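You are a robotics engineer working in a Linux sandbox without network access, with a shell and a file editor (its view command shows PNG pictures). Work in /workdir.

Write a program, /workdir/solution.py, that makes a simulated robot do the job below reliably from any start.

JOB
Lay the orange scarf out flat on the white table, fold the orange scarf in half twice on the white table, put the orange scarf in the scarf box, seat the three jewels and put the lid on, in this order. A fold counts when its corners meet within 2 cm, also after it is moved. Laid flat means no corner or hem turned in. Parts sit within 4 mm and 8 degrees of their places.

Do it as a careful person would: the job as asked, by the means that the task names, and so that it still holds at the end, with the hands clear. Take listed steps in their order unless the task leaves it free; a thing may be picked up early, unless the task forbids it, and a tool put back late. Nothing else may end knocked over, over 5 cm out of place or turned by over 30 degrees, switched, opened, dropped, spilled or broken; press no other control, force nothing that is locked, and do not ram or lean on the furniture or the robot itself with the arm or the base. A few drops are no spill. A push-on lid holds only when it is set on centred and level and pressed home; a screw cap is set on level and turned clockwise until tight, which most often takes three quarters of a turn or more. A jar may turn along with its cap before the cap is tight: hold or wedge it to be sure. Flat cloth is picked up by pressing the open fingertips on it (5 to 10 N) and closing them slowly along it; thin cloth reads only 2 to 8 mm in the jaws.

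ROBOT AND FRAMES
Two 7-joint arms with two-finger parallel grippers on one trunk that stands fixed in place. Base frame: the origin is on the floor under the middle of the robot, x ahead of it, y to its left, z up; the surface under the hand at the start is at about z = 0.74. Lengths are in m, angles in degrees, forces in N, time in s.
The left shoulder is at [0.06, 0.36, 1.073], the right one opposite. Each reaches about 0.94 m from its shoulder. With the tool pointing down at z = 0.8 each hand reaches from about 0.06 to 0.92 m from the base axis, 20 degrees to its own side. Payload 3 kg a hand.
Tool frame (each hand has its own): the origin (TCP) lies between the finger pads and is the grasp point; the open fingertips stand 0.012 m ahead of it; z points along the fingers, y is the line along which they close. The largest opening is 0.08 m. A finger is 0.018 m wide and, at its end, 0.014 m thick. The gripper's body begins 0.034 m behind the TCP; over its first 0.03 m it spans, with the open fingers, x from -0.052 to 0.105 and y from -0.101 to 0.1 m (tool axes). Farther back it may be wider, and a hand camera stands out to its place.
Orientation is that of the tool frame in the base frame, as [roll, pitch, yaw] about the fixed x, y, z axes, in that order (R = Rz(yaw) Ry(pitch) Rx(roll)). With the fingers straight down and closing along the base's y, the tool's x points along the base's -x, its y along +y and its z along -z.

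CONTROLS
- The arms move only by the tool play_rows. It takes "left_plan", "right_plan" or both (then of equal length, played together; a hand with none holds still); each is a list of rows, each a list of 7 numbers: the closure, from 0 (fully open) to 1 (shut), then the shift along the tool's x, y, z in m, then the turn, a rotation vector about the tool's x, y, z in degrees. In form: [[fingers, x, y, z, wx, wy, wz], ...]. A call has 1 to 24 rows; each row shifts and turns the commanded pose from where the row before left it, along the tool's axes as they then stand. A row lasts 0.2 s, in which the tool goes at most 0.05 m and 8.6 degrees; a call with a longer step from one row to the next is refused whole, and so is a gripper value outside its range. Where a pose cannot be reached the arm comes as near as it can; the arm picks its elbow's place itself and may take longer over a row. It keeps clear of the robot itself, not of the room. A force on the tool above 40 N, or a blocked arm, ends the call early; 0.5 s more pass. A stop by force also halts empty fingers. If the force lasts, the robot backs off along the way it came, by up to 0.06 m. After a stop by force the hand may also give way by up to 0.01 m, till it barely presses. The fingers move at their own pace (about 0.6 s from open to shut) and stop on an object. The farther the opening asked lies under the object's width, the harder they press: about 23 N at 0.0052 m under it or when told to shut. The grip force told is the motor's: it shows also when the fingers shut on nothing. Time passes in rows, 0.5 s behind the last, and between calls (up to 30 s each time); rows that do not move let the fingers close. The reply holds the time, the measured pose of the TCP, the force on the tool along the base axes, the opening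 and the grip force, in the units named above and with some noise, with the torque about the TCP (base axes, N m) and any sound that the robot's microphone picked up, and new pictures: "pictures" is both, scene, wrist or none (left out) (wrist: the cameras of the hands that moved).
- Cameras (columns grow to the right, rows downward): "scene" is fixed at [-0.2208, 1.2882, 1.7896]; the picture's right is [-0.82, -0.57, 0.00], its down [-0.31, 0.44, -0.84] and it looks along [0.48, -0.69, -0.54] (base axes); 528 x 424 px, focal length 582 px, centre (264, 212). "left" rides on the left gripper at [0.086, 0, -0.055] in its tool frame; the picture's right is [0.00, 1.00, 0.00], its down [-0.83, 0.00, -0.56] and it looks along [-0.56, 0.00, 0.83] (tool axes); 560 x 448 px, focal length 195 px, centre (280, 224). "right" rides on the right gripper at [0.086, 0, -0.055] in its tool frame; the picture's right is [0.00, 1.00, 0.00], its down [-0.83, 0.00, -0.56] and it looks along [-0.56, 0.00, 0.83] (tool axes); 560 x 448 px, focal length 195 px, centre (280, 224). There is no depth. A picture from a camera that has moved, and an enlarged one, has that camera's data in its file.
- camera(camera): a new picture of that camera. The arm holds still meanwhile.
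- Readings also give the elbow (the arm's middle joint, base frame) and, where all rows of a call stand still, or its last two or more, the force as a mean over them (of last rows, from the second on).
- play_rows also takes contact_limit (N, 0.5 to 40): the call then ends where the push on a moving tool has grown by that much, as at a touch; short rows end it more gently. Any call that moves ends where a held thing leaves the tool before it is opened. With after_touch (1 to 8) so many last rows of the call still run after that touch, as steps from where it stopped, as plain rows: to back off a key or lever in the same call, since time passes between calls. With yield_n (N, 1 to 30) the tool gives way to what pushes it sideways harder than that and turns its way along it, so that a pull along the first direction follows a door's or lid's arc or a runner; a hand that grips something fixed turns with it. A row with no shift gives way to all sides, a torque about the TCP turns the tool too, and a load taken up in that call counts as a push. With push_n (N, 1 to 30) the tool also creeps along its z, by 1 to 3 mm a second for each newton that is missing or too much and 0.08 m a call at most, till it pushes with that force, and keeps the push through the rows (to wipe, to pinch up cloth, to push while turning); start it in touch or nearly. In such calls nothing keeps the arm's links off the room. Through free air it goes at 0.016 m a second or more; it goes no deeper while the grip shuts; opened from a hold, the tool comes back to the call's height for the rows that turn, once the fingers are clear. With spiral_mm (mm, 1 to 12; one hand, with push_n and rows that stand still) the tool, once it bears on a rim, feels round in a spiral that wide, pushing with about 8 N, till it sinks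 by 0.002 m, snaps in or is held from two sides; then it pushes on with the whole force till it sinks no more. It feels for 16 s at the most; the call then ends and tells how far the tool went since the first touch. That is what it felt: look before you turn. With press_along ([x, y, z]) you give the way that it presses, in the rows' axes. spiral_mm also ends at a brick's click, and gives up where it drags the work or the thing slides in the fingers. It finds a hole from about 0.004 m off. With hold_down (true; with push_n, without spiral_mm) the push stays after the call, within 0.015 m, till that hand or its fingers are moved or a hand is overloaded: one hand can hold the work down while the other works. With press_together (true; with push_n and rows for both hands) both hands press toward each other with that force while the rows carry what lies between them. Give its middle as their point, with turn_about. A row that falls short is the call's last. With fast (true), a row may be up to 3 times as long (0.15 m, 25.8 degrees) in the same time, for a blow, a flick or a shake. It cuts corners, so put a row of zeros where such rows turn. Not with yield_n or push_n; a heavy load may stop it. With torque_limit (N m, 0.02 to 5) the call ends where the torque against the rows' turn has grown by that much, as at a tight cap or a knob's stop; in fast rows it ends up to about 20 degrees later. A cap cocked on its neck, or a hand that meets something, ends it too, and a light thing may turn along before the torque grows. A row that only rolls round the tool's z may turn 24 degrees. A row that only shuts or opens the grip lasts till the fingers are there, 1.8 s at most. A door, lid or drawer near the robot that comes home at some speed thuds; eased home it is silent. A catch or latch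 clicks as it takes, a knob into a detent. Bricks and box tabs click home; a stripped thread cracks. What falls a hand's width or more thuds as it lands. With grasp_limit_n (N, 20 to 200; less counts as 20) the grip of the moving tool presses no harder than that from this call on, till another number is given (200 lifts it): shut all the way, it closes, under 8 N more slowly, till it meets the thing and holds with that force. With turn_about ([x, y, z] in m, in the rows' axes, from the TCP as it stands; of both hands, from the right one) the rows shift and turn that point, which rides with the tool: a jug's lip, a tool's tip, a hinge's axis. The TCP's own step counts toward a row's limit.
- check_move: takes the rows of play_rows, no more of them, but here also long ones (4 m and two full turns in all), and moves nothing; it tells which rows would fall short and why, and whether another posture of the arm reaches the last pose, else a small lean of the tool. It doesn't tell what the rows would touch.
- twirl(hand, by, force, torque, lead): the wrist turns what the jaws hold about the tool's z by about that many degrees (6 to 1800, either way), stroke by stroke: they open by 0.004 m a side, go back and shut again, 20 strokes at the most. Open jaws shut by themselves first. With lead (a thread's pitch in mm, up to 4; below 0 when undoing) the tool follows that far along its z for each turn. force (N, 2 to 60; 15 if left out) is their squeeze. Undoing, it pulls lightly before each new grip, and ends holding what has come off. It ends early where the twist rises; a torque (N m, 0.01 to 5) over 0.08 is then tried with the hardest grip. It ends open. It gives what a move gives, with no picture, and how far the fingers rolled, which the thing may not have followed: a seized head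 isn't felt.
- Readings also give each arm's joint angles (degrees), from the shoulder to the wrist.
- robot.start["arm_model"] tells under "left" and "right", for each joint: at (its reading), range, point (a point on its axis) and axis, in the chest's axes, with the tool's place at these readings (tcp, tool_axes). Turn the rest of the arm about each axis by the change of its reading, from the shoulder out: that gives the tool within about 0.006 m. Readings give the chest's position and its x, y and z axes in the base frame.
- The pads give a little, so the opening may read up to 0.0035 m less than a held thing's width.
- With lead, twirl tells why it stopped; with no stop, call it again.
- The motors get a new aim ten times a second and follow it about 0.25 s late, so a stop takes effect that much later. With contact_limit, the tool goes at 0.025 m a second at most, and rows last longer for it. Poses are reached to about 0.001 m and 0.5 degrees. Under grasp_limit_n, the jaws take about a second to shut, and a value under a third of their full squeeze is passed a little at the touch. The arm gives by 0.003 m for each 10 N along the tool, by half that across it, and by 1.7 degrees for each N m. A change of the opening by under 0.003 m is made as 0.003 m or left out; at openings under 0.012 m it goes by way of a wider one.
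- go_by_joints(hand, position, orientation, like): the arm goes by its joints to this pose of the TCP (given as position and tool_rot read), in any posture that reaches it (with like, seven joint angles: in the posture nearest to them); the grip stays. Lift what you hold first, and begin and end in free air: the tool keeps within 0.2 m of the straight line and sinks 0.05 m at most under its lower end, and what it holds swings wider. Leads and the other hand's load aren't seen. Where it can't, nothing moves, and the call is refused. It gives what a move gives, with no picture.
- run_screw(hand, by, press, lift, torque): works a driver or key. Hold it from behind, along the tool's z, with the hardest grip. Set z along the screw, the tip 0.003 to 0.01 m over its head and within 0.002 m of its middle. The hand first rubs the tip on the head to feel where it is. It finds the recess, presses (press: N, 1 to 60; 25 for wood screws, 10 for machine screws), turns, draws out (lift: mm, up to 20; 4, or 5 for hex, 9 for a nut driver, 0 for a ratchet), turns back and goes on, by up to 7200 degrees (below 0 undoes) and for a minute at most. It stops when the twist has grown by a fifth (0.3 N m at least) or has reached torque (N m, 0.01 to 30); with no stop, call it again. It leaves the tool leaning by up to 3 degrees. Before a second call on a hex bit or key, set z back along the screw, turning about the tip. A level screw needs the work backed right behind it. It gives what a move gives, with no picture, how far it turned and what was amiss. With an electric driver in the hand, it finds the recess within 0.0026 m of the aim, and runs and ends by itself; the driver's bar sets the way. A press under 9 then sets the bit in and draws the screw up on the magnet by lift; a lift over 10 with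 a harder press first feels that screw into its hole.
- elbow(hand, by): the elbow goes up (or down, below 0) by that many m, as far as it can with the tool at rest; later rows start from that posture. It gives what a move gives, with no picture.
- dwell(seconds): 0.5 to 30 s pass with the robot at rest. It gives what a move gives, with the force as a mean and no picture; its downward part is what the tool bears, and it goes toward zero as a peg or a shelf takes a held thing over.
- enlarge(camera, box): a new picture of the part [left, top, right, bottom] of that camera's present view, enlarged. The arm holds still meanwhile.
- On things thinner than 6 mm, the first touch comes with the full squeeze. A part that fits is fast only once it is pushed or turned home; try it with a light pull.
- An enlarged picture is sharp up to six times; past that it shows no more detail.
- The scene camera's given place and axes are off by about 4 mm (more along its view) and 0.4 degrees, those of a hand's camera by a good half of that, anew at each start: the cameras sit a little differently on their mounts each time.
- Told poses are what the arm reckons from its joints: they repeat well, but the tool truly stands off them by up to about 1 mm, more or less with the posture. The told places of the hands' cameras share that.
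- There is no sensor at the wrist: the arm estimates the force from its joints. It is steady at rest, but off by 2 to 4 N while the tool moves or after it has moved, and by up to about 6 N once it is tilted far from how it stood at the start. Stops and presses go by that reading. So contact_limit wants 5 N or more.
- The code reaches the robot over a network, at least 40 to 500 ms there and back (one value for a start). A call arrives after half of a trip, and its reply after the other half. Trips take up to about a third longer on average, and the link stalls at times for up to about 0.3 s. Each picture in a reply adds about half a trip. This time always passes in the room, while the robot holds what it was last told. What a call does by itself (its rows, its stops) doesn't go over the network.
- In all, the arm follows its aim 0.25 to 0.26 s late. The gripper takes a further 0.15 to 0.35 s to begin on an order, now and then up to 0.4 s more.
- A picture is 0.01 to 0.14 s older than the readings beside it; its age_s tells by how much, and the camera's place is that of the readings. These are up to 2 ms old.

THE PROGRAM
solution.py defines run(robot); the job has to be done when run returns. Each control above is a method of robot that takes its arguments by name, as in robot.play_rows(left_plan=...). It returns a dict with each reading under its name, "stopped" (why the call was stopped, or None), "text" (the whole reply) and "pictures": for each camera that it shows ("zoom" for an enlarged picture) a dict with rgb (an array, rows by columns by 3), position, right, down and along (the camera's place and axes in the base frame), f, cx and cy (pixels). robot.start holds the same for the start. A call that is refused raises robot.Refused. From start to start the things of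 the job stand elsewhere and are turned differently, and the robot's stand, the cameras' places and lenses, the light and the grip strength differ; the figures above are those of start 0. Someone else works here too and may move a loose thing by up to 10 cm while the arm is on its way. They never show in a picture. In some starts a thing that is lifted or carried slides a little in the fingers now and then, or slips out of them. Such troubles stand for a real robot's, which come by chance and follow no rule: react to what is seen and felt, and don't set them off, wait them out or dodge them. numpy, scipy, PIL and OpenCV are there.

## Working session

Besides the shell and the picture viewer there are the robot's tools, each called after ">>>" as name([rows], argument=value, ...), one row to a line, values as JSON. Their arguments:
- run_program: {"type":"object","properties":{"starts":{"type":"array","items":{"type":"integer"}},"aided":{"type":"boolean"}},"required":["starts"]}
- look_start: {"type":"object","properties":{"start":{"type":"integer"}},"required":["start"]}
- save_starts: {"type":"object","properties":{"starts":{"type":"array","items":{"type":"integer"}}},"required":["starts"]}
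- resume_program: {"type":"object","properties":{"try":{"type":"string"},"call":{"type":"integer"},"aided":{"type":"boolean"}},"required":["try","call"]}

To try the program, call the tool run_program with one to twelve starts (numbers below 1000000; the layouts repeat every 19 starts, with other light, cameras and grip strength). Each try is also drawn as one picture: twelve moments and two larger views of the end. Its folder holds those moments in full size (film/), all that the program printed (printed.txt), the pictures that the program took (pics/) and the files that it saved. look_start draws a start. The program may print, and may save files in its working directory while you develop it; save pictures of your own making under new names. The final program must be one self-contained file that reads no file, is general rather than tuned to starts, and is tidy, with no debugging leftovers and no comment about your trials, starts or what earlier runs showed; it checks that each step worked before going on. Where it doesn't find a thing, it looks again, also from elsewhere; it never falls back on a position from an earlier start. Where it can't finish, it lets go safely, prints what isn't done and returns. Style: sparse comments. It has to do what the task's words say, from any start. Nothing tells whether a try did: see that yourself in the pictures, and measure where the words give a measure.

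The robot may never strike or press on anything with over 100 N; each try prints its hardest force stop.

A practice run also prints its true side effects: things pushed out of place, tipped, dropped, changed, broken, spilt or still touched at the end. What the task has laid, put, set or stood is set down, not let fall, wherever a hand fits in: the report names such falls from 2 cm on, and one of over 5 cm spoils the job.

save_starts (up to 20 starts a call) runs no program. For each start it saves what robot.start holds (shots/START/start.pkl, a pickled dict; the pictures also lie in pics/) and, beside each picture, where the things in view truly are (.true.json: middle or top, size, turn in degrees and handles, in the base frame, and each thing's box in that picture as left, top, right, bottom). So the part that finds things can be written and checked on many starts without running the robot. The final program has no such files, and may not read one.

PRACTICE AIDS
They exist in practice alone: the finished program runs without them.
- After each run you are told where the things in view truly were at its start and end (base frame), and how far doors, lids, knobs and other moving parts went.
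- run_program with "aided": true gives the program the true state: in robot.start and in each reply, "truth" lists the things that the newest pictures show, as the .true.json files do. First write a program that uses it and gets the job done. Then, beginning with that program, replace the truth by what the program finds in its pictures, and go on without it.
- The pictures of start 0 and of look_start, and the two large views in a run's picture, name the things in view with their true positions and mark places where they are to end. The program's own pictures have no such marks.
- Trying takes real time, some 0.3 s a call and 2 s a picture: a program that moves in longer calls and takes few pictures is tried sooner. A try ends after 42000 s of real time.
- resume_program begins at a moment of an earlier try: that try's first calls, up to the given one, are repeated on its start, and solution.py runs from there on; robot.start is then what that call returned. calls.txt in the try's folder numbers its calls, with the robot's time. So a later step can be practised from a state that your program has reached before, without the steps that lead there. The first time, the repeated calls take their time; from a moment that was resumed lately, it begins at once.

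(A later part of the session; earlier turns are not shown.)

```bash
cd /workdir && cat dev/top.py; cat dev/v.py; for s in 38 39 40 41 44 45 46 49 51 52 55; do python3 dev/v.py 026_$s | tr '\n' ' ' | cut -c1-900; echo; done
```

```text
# top.py run:idx ... -> rectified top views (dev)
import sys, numpy as np
sys.path[:0]=['/workdir/dev']; from v import load, sheet
exec(open('/workdir/src/a_base.py').read())
ims=[];kw={'cols':4,'w':450}; half=0.24
for a in sys.argv[1:]:
    if '=' in a:
        k,v=a.split('=')
        if k=='half': half=float(v)
        else: kw[k]=int(v)
        continue
    run,_,sel=a.partition(':'); r,s=run.split('_'); P=load(f'{r}_start{s}')
    for x in sel.split(','):
      for i in ([int(x)] if x.lstrip('-').isdigit() else [i for i,p in enumerate(P) if p['tag']==x]):
        p=P[i]; v=View(p['pic'],p['white'],p['mount']); t=p['truth']['orange scarf']
        c=np.array(t['centre'][:2]); g=Frame(c).grid((half*1.6*1.05,half*2*1.05),half/450)[::-1,::-1]
        im=v.sample(raised(g,TABLE+.002)).copy()
        for q in t['own_corners']:
            ij=np.unravel_index(np.argmin(span(g,q)),g.shape[:2]); cv2.circle(im,(int(ij[1]),int(ij[0])),5,(0,0,255) if q[2]<.747 else (0,255,255),2)
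        ims.append((im,f"{s}:{i} {p['tag']} {p['t']:.0f} open {t['lies_open']}"))
sheet(ims,**kw)
import sys, pickle, glob, numpy as np, cv2
def load(run):
    out=[]
    try: f=open(f'/workdir/runs/{run}/log.pkl','rb')
    except FileNotFoundError: return out
    while True:
        try: out.append(pickle.load(f))
        except Exception: break
    return out
def sheet(ims, path='/workdir/pics/a.png', cols=4, w=400):
    tiles=[]
    for im,txt in ims:
        im=np.ascontiguousarray(np.clip(im,0,255).astype(np.uint8))
        s=min(w/im.shape[1], w*0.8/im.shape[0]); im=cv2.resize(im,(int(im.shape[1]*s),int(im.shape[0]*s)),interpolation=cv2.INTER_AREA)
        t=np.zeros((int(w*0.8),w,3),np.uint8); t[:im.shape[0],:im.shape[1]]=im
        cv2.putText(t,txt,(3,14),0,0.45,(0,0,0),3); cv2.putText(t,txt,(3,14),0,0.45,(0,255,0),1); tiles.append(t)
    cols=min(cols,len(tiles))
    while len(tiles)%cols: tiles.append(np.zeros_like(tiles[0]))
    cv2.imwrite(path,np.vstack([np.hstack(tiles[i:i+cols]) for i in range(0,len(tiles),cols)])[...,::-1])
if __name__=='__main__':
    # usage: v.py [cols=4] [w=400] run:idx,idx | run:tag | run (list)
    ims=[];kw={}
    for a in sys.argv[1:]:
        if '=' in a: k,v=a.split('='); kw[k]=int(v) if v.isdigit() else v; continue
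        run,_,sel=a.partition(':')
        r,s=run.split('_'); P=load(f'{r}_start{s}')
        if not sel: print(run,' '.join(f"{i}:{p['tag']}@{p['t']:.0f}" for i,p in enumerate(P))); continue
        for x in sel.split(','):
            if x.lstrip('-').isdigit(): idx=[int(x)%len(P)]
            elif '..' in x: a0,b0=x.split('..'); idx=range(int(a0),min(int(b0)+1,len(P)))
            else: idx=[i for i,p in enumerate(P) if p['tag']==x]
            ims+=[(P[i]['pic']['rgb'],f"{s}:{i} {P[i]['tag']} {P[i]['hand'][0]} {P[i]['t']:.0f}") for i in idx]
    if ims: sheet(ims,**kw)
026_38 0:survey@2 1:survey@2 2:survey@6 3:measure@14 4:measure@18 5:measure@21 6:measure@27 7:measure@30 8:measure@33 9:close_look@36 10:close_look@59 11:outline@81 12:pinch@97 13:survey@107 14:survey@109 15:measure@113 16:outline@146 17:pinch@161 18:survey@190 19:survey@190 20:survey@193 21:outline@196 22:pinch@213 23:outline@227 24:pinch@239 25:outline@256 26:pinch@270 27:outline@291 28:pinch@309 29:outline@328 30:pinch@342 31:seen_near@352 32:seen_near@352 33:outline@365 34:seen_near@368 35:pinch@377 36:pinch_layers@378 37:seen_near@383 38:seen_near@385 39:pinch@392 40:pinch_layers@394 41:seen_near@398 42:seen_near@398 43:second_fold@404 44:second_fold@404 45:outline@412 46:seen_near@419 47:pinch@427 48:pinch_layers@428 49:pack@436 50:pack@440 51:measure@448 52:measure@451 53:close_look@454 54:insert@466 55:insert@484 56:press_home@493 57:measure@495 58:close_look@498 59:insert@511 60

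026_39 0:survey@2 1:survey@2 2:survey@6 3:measure@14 4:measure@18 5:measure@21 6:measure@29 7:measure@32 8:measure@35 9:close_look@38 10:close_look@59 11:outline@80 12:pinch@93 13:survey@102 14:survey@105 15:measure@109 16:outline@140 17:pinch@154 18:outline@175 19:pinch@187 20:outline@192 21:pinch@204 22:outline@225 23:pinch@238 24:outline@256 25:pinch@272 26:outline@288 27:pinch@302 28:outline@324 29:pinch@342 30:outline@361 31:pinch@377 32:seen_near@387 33:seen_near@387 34:outline@399 35:survey@409 36:survey@409 37:survey@412 38:outline@416 39:pinch@433 40:outline@452 41:pinch@470 42:outline@485 43:pinch@498 44:outline@514 45:pinch@529 46:outline@550 47:pinch@568 48:outline@585 49:pinch@596 50:outline@614 51:pinch@624 52:outline@629 53:pinch@640 54:outline@662 55:pinch@675 56:outline@694 57:pinch@707 58:outline@723 59:pinch@736 60:outline@753 61:pinch@769 62:outline@791 63:pinch@806 6

026_40 0:survey@2 1:survey@2 2:survey@5 3:measure@14 4:measure@17 5:measure@20 6:measure@28 7:measure@31 8:measure@34 9:close_look@38 10:outline@59 11:pinch@77 12:survey@85 13:survey@87 14:measure@92 15:outline@128 16:pinch@138 17:outline@155 18:pinch@175 19:outline@198 20:pinch@215 21:outline@235 22:pinch@256 23:outline@277 24:pinch@288 25:outline@308 26:pinch@322 27:outline@342 28:pinch@359 29:outline@379 30:survey@388 31:survey@388 32:survey@392 33:outline@396 34:pinch@420 35:outline@440 36:pinch@458 37:outline@478 38:pinch@495 39:outline@515 40:pinch@531 41:outline@550 42:pinch@567 43:outline@594 44:pinch@613 45:outline@635 46:survey@645 47:survey@645 48:survey@648 49:outline@651 50:pinch@666 51:outline@687 52:pinch@705 53:outline@726 54:pinch@740 55:outline@760 56:pinch@776 57:outline@796 58:pinch@811 59:outline@833 60:pinch@845 61:outline@866 62:survey@878 63:survey@878 

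026_41 0:survey@2 1:survey@2 2:survey@6 3:measure@15 4:measure@19 5:measure@22 6:measure@30 7:measure@33 8:measure@38 9:close_look@42 10:close_look@70 11:close_look@94 12:survey@115 13:survey@115 14:survey@119 15:close_look@125 16:outline@154 17:pinch@169 18:outline@186 19:pinch@201 20:outline@220 21:pinch@232 22:outline@255 23:pinch@276 24:outline@298 25:pinch@313 26:outline@335 27:pinch@351 28:outline@380 29:pinch@396 30:outline@420 31:pinch@439 32:outline@456 33:pinch@472 34:outline@491 35:pinch@507 36:outline@514 37:pinch@531 38:outline@539 39:pinch@555 40:survey@593 41:survey@593 42:survey@598 43:outline@602 44:pinch@620 45:survey@631 46:survey@634 47:outline@654 48:pinch@671 49:outline@690 50:pinch@703 51:survey@738 52:survey@738 53:survey@742 54:outline@746 55:pinch@760 56:outline@781 57:outline@786 58:pinch@802 59:outline@810 60:pinch@824 61:outline@847 62:pinch@864 

026_44 0:survey@2 1:survey@2 2:survey@5 3:measure@14 4:measure@17 5:measure@20 6:measure@27 7:measure@30 8:measure@33 9:close_look@37 10:close_look@58 11:close_look@82 12:outline@105 13:pinch@122 14:outline@137 15:pinch@148 16:outline@154 17:pinch@168 18:outline@189 19:pinch@200 20:outline@222 21:pinch@238 22:outline@253 23:pinch@265 24:outline@282 25:pinch@298 26:outline@303 27:pinch@313 28:outline@334 29:pinch@348 30:outline@364 31:pinch@381 32:outline@397 33:pinch@408 34:outline@429 35:pinch@443 36:outline@459 37:pinch@470 38:outline@487 39:pinch@496 40:outline@518 41:pinch@536 42:outline@551 43:outline@555 44:pinch@571 45:outline@591 46:pinch@606 47:outline@628 48:pinch@649 49:outline@671 50:survey@682 51:survey@682 52:survey@685 53:outline@689 54:pinch@706 55:outline@726 56:pinch@739 57:outline@759 58:pinch@775 59:outline@796 60:pinch@815 61:outline@836 

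026_45 0:survey@3 1:survey@3 2:survey@6 3:measure@16 4:measure@20 5:measure@22 6:measure@29 7:measure@32 8:measure@35 9:close_look@39 10:survey@58 11:survey@58 12:survey@62 13:close_look@67 14:survey@80 15:survey@80 16:survey@83 17:close_look@89 18:close_look@111 19:outline@139 20:pinch@155 21:survey@164 22:survey@167 23:measure@172 24:outline@207 25:pinch@217 26:outline@222 27:pinch@236 28:outline@253 29:pinch@268 30:outline@289 31:outline@290 32:pinch@304 33:outline@319 34:pinch@331 35:outline@346 36:pinch@361 37:outline@382 38:pinch@400 39:outline@420 40:pinch@440 41:outline@461 42:pinch@477 43:outline@497 44:pinch@514 45:outline@534 46:survey@544 47:survey@544 48:survey@547 49:outline@551 50:pinch@563 51:survey@572 52:survey@576 53:outline@597 54:pinch@608 55:outline@624 56:pinch@639 57:outline@660 58:pinch@672 59:survey@680 60:survey@683 61:outline@701 62:pinch@718 63:outline@735 64

026_46 0:survey@3 1:survey@3 2:survey@6 3:measure@16 4:measure@21 5:measure@24 6:measure@32 7:measure@37 8:measure@40 9:close_look@45 10:outline@67 11:pinch@80 12:survey@91 13:survey@94 14:measure@99 15:outline@138 16:pinch@153 17:outline@171 18:pinch@187 19:survey@218 20:survey@218 21:survey@223 22:outline@227 23:pinch@244 24:outline@261 25:pinch@274 26:outline@293 27:pinch@309 28:outline@315 29:pinch@333 30:outline@339 31:pinch@355 32:survey@380 33:survey@380 34:survey@384 35:outline@387 36:pinch@401 37:outline@417 38:pinch@430 39:outline@451 40:pinch@467 41:outline@492 42:pinch@516 43:outline@538 44:pinch@557 45:outline@575 46:pinch@589 47:outline@608 48:pinch@619 49:outline@645 50:pinch@658 51:outline@680 52:pinch@695 53:outline@716 54:pinch@735 55:outline@752 56:pinch@769 57:outline@788 58:pinch@801 59:outline@825 60:survey@836 61:survey@836 62:survey@840 63:outline@844 64:pinch@859

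026_49 0:survey@2 1:survey@2 2:survey@5 3:measure@13 4:measure@16 5:measure@19 6:measure@26 7:measure@30 8:measure@32 9:close_look@37 10:close_look@60 11:outline@80 12:pinch@93 13:survey@102 14:survey@104 15:measure@108 16:outline@143 17:pinch@153 18:outline@169 19:pinch@189 20:outline@194 21:pinch@206 22:outline@227 23:pinch@242 24:outline@257 25:pinch@272 26:outline@288 27:pinch@303 28:survey@333 29:survey@333 30:survey@337 31:outline@340 32:pinch@352 33:outline@369 34:pinch@381 35:outline@397 36:survey@413 37:survey@413 38:survey@417 39:outline@420 40:survey@430 41:survey@430 42:survey@433 43:outline@435 44:survey@445 45:survey@445 46:survey@449 47:outline@452 48:survey@462 49:survey@462 50:survey@464 51:outline@466 52:survey@476 53:survey@476 54:survey@479 55:outline@482 56:survey@492 57:survey@492 58:survey@495 59:outline@498 60:survey@508 61:survey@508 62:survey@511 63:outline@514 

026_51 0:survey@3 1:survey@3 2:survey@7 3:measure@15 4:measure@19 5:measure@22 6:measure@30 7:measure@33 8:measure@37 9:close_look@41 10:survey@59 11:survey@59 12:survey@63 13:outline@67 14:pinch@85 15:survey@96 16:survey@100 17:measure@104 18:outline@143 19:pinch@155 20:outline@161 21:pinch@171 22:outline@190 23:pinch@205 24:outline@227 25:pinch@244 26:outline@265 27:pinch@282 28:outline@303 29:pinch@315 30:outline@332 31:pinch@349 32:outline@365 33:pinch@381 34:outline@402 35:pinch@419 36:outline@439 37:pinch@456 38:outline@476 39:survey@487 40:survey@487 41:survey@491 42:outline@494 43:pinch@513 44:outline@535 45:pinch@551 46:outline@572 47:pinch@588 48:outline@614 49:pinch@635 50:outline@656 51:pinch@671 52:outline@693 53:pinch@713 54:outline@734 55:survey@744 56:survey@744 57:survey@747 58:outline@751 59:pinch@774 60:outline@795 61:pinch@810 62:outline@825 63:pinch@846 64:outline@86

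026_52 0:survey@2 1:survey@2 2:survey@6 3:measure@15 4:measure@19 5:measure@23 6:measure@30 7:measure@34 8:measure@38 9:close_look@42 10:close_look@66 11:outline@92 12:pinch@107 13:outline@124 14:pinch@142 15:outline@148 16:pinch@165 17:outline@182 18:pinch@196 19:survey@229 20:survey@229 21:survey@232 22:outline@235 23:pinch@248 24:outline@264 25:pinch@280 26:outline@296 27:pinch@312 28:outline@335 29:pinch@353 30:outline@374 31:pinch@388 32:outline@408 33:pinch@430 34:outline@458 35:pinch@482 36:outline@503 37:pinch@520 38:outline@537 39:outline@542 40:pinch@558 41:outline@575 42:pinch@591 43:outline@614 44:survey@626 45:survey@626 46:survey@630 47:outline@634 48:pinch@654 49:outline@674 50:pinch@692 51:outline@713 52:pinch@734 53:outline@755 54:pinch@773 55:outline@795 56:pinch@808 57:survey@816 58:survey@820 59:outline@840 60:pinch@853 61:outline@871 62:pinch@887 63:outline@893 

026_55 0:survey@3 1:survey@3 2:survey@7 3:measure@17 4:measure@21 5:measure@24 6:measure@32 7:measure@36 8:measure@39 9:close_look@44 10:survey@68 11:survey@68 12:survey@72 13:close_look@80 14:outline@104 15:pinch@120 16:survey@130 17:survey@133 18:measure@138 19:close_look@157 20:survey@170 21:survey@174 22:close_look@178 23:outline@218 24:pinch@234 25:outline@252 26:pinch@264 27:outline@287 28:pinch@306 29:outline@328 30:pinch@344 31:outline@365 32:pinch@388 33:outline@409 34:pinch@428 35:outline@449 36:pinch@467 37:outline@488 38:survey@500 39:survey@500 40:survey@504 41:outline@507 42:pinch@526 43:outline@546 44:pinch@564 45:outline@585 46:pinch@604 47:outline@626 48:pinch@643 49:outline@664 50:pinch@684 51:outline@706 52:pinch@722 53:outline@743 54:survey@754 55:survey@754 56:survey@759 57:outline@763 58:pinch@787 59:outline@808 60:pinch@826 61:outline@847 62:pinch@866 63:outline@88
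```

```bash
cd /workdir && python3 dev/top.py cols=4 w=450 026_38:27 026_39:28,46 026_40:19 026_41:22 026_44:20 026_45:31,37 026_49:22 026_51:24 026_52:27 026_55:27
```

```text
(no output)
```

View /workdir/pics/a.png

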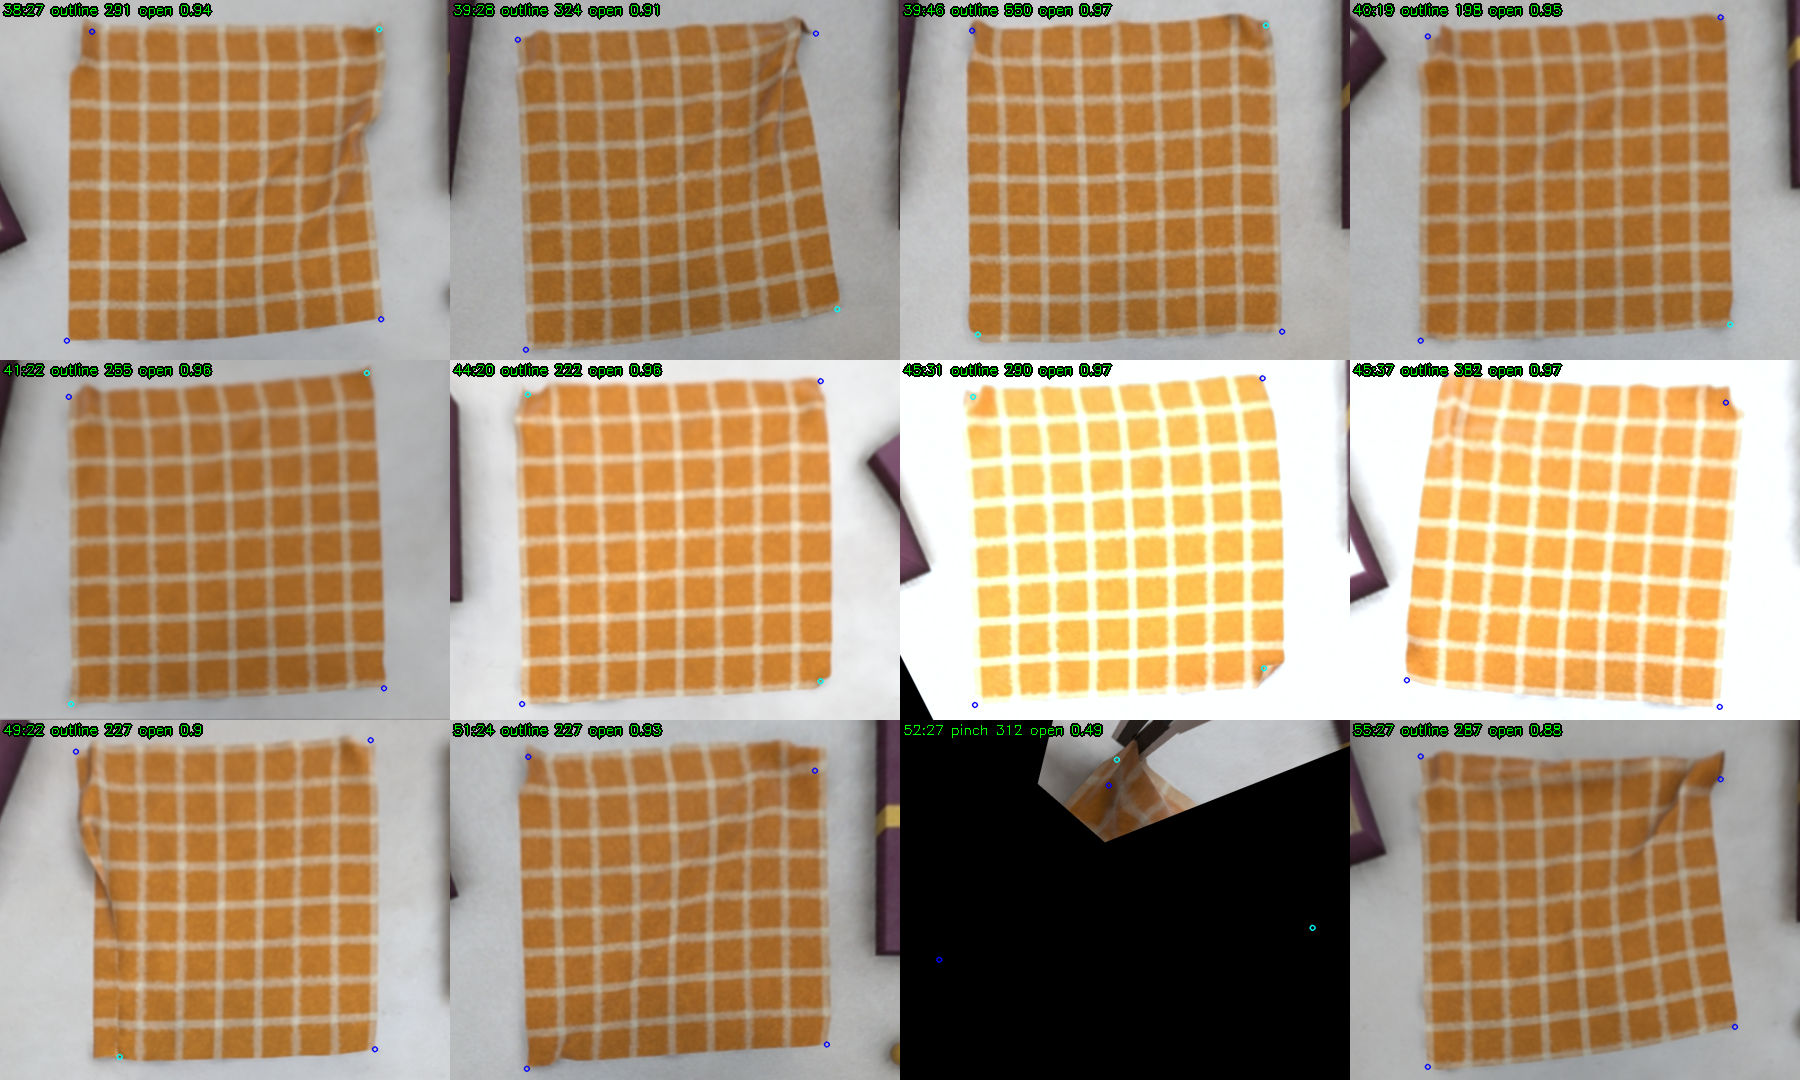

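```bash
cd /workdir && python3 dev/v.py cols=5 w=380 026_38:29..51
```

```text
(no output)
```

View /workdir/pics/a.png

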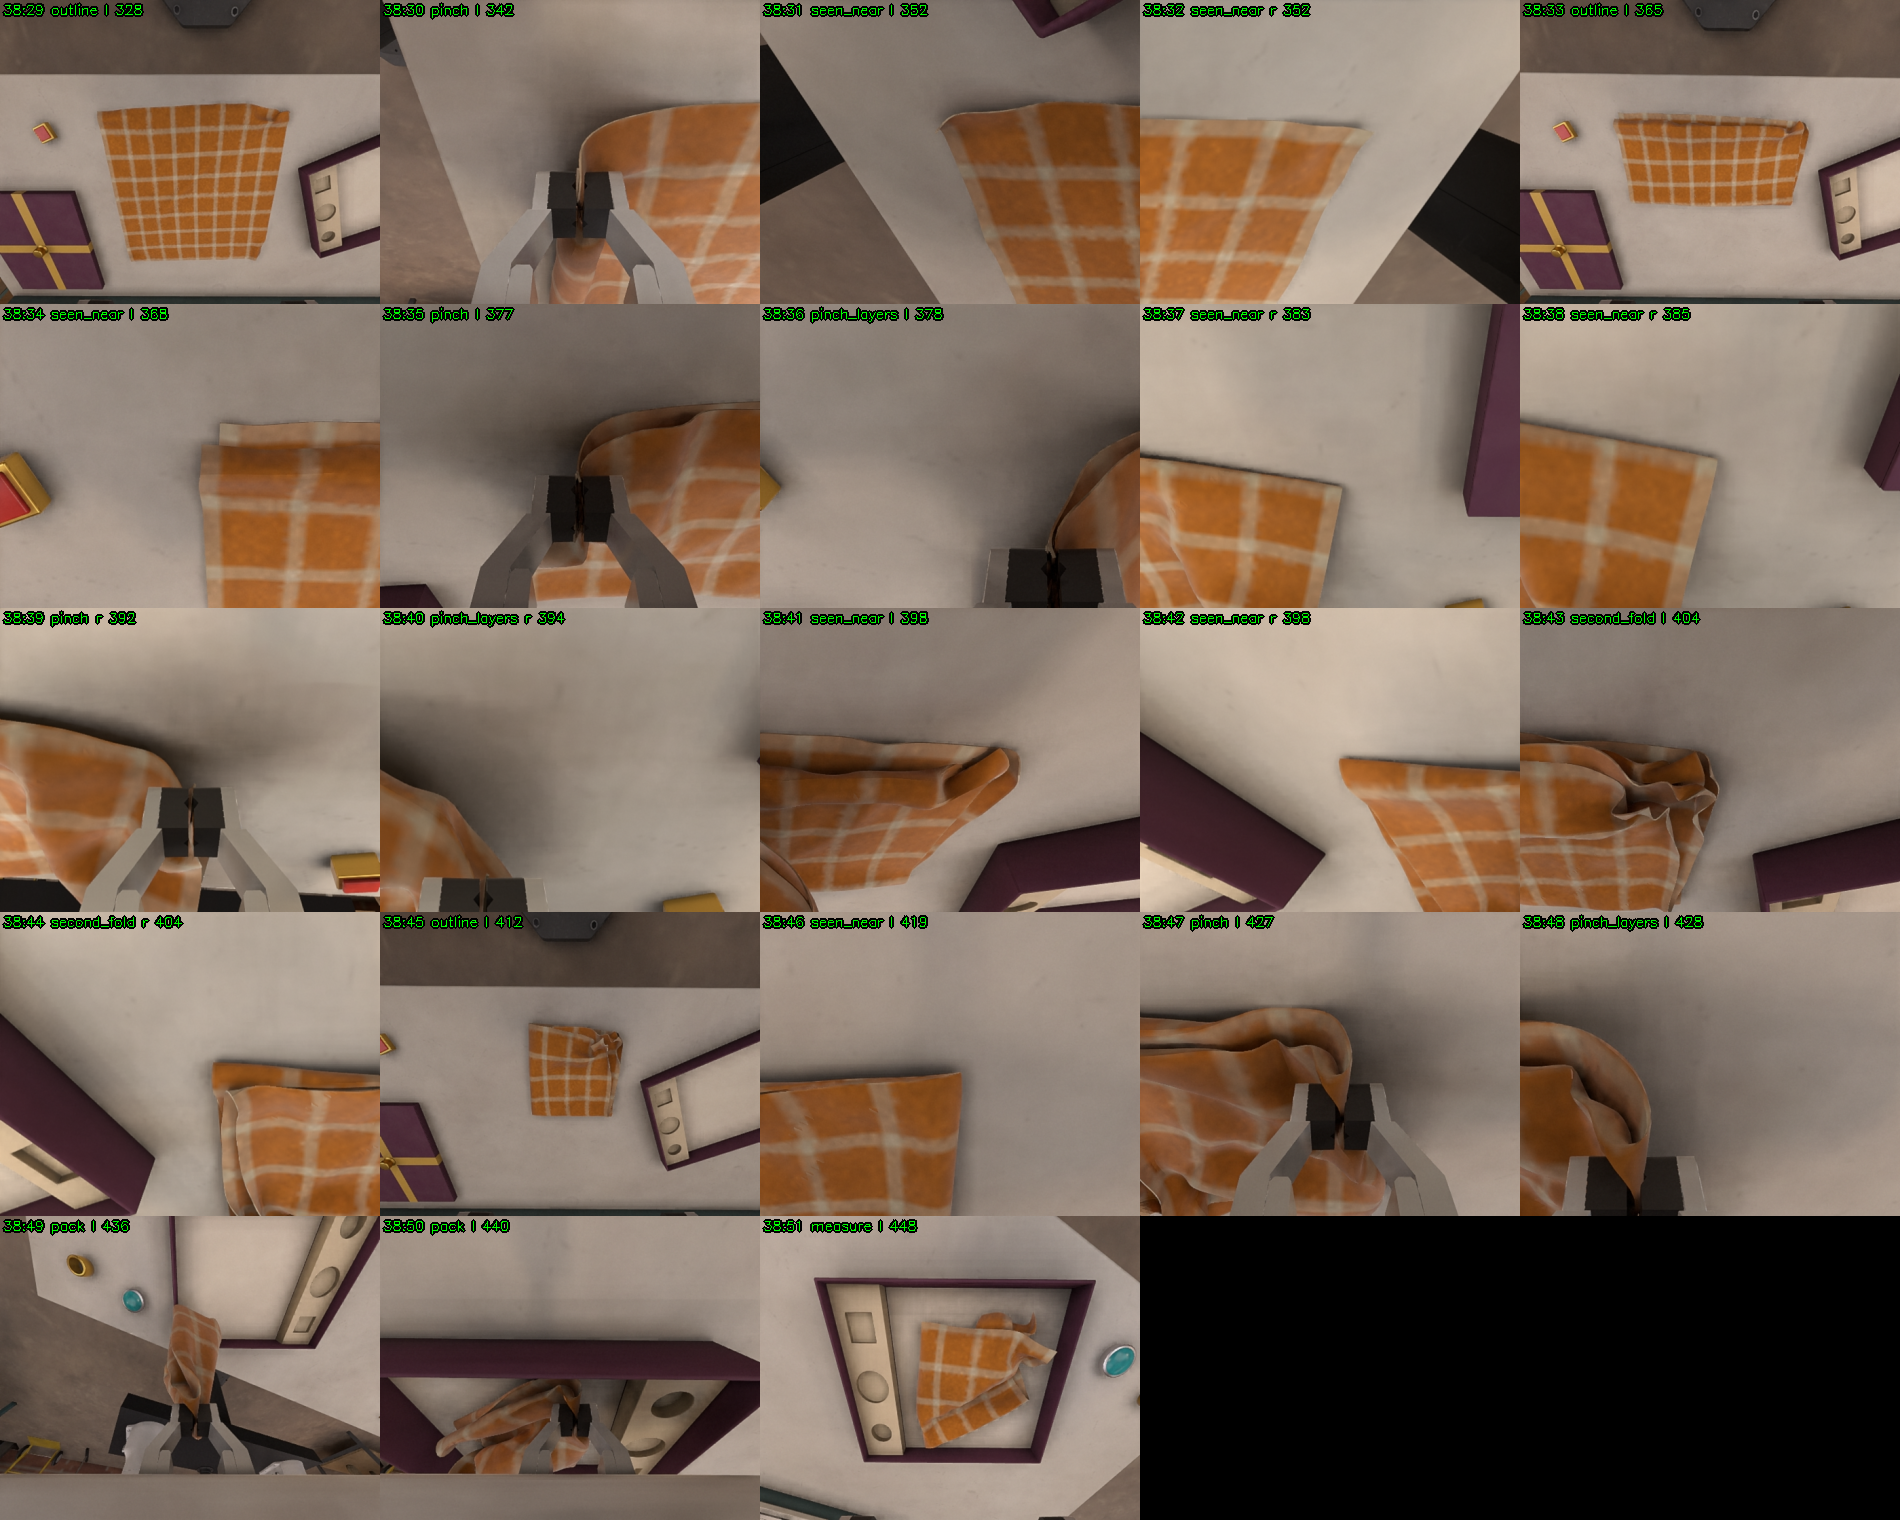

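```bash
cd /workdir && python3 dev/top.py cols=5 w=380 026_40:19,21,23,25,27,29,35,39,45,55 026_51:32,34,36,38,44,48,50,52 026_55:29,31; nproc; uptime
```

```text
2
 14:20:34 up  9:17,  0 users,  load average: 0.11, 0.05, 0.01
```

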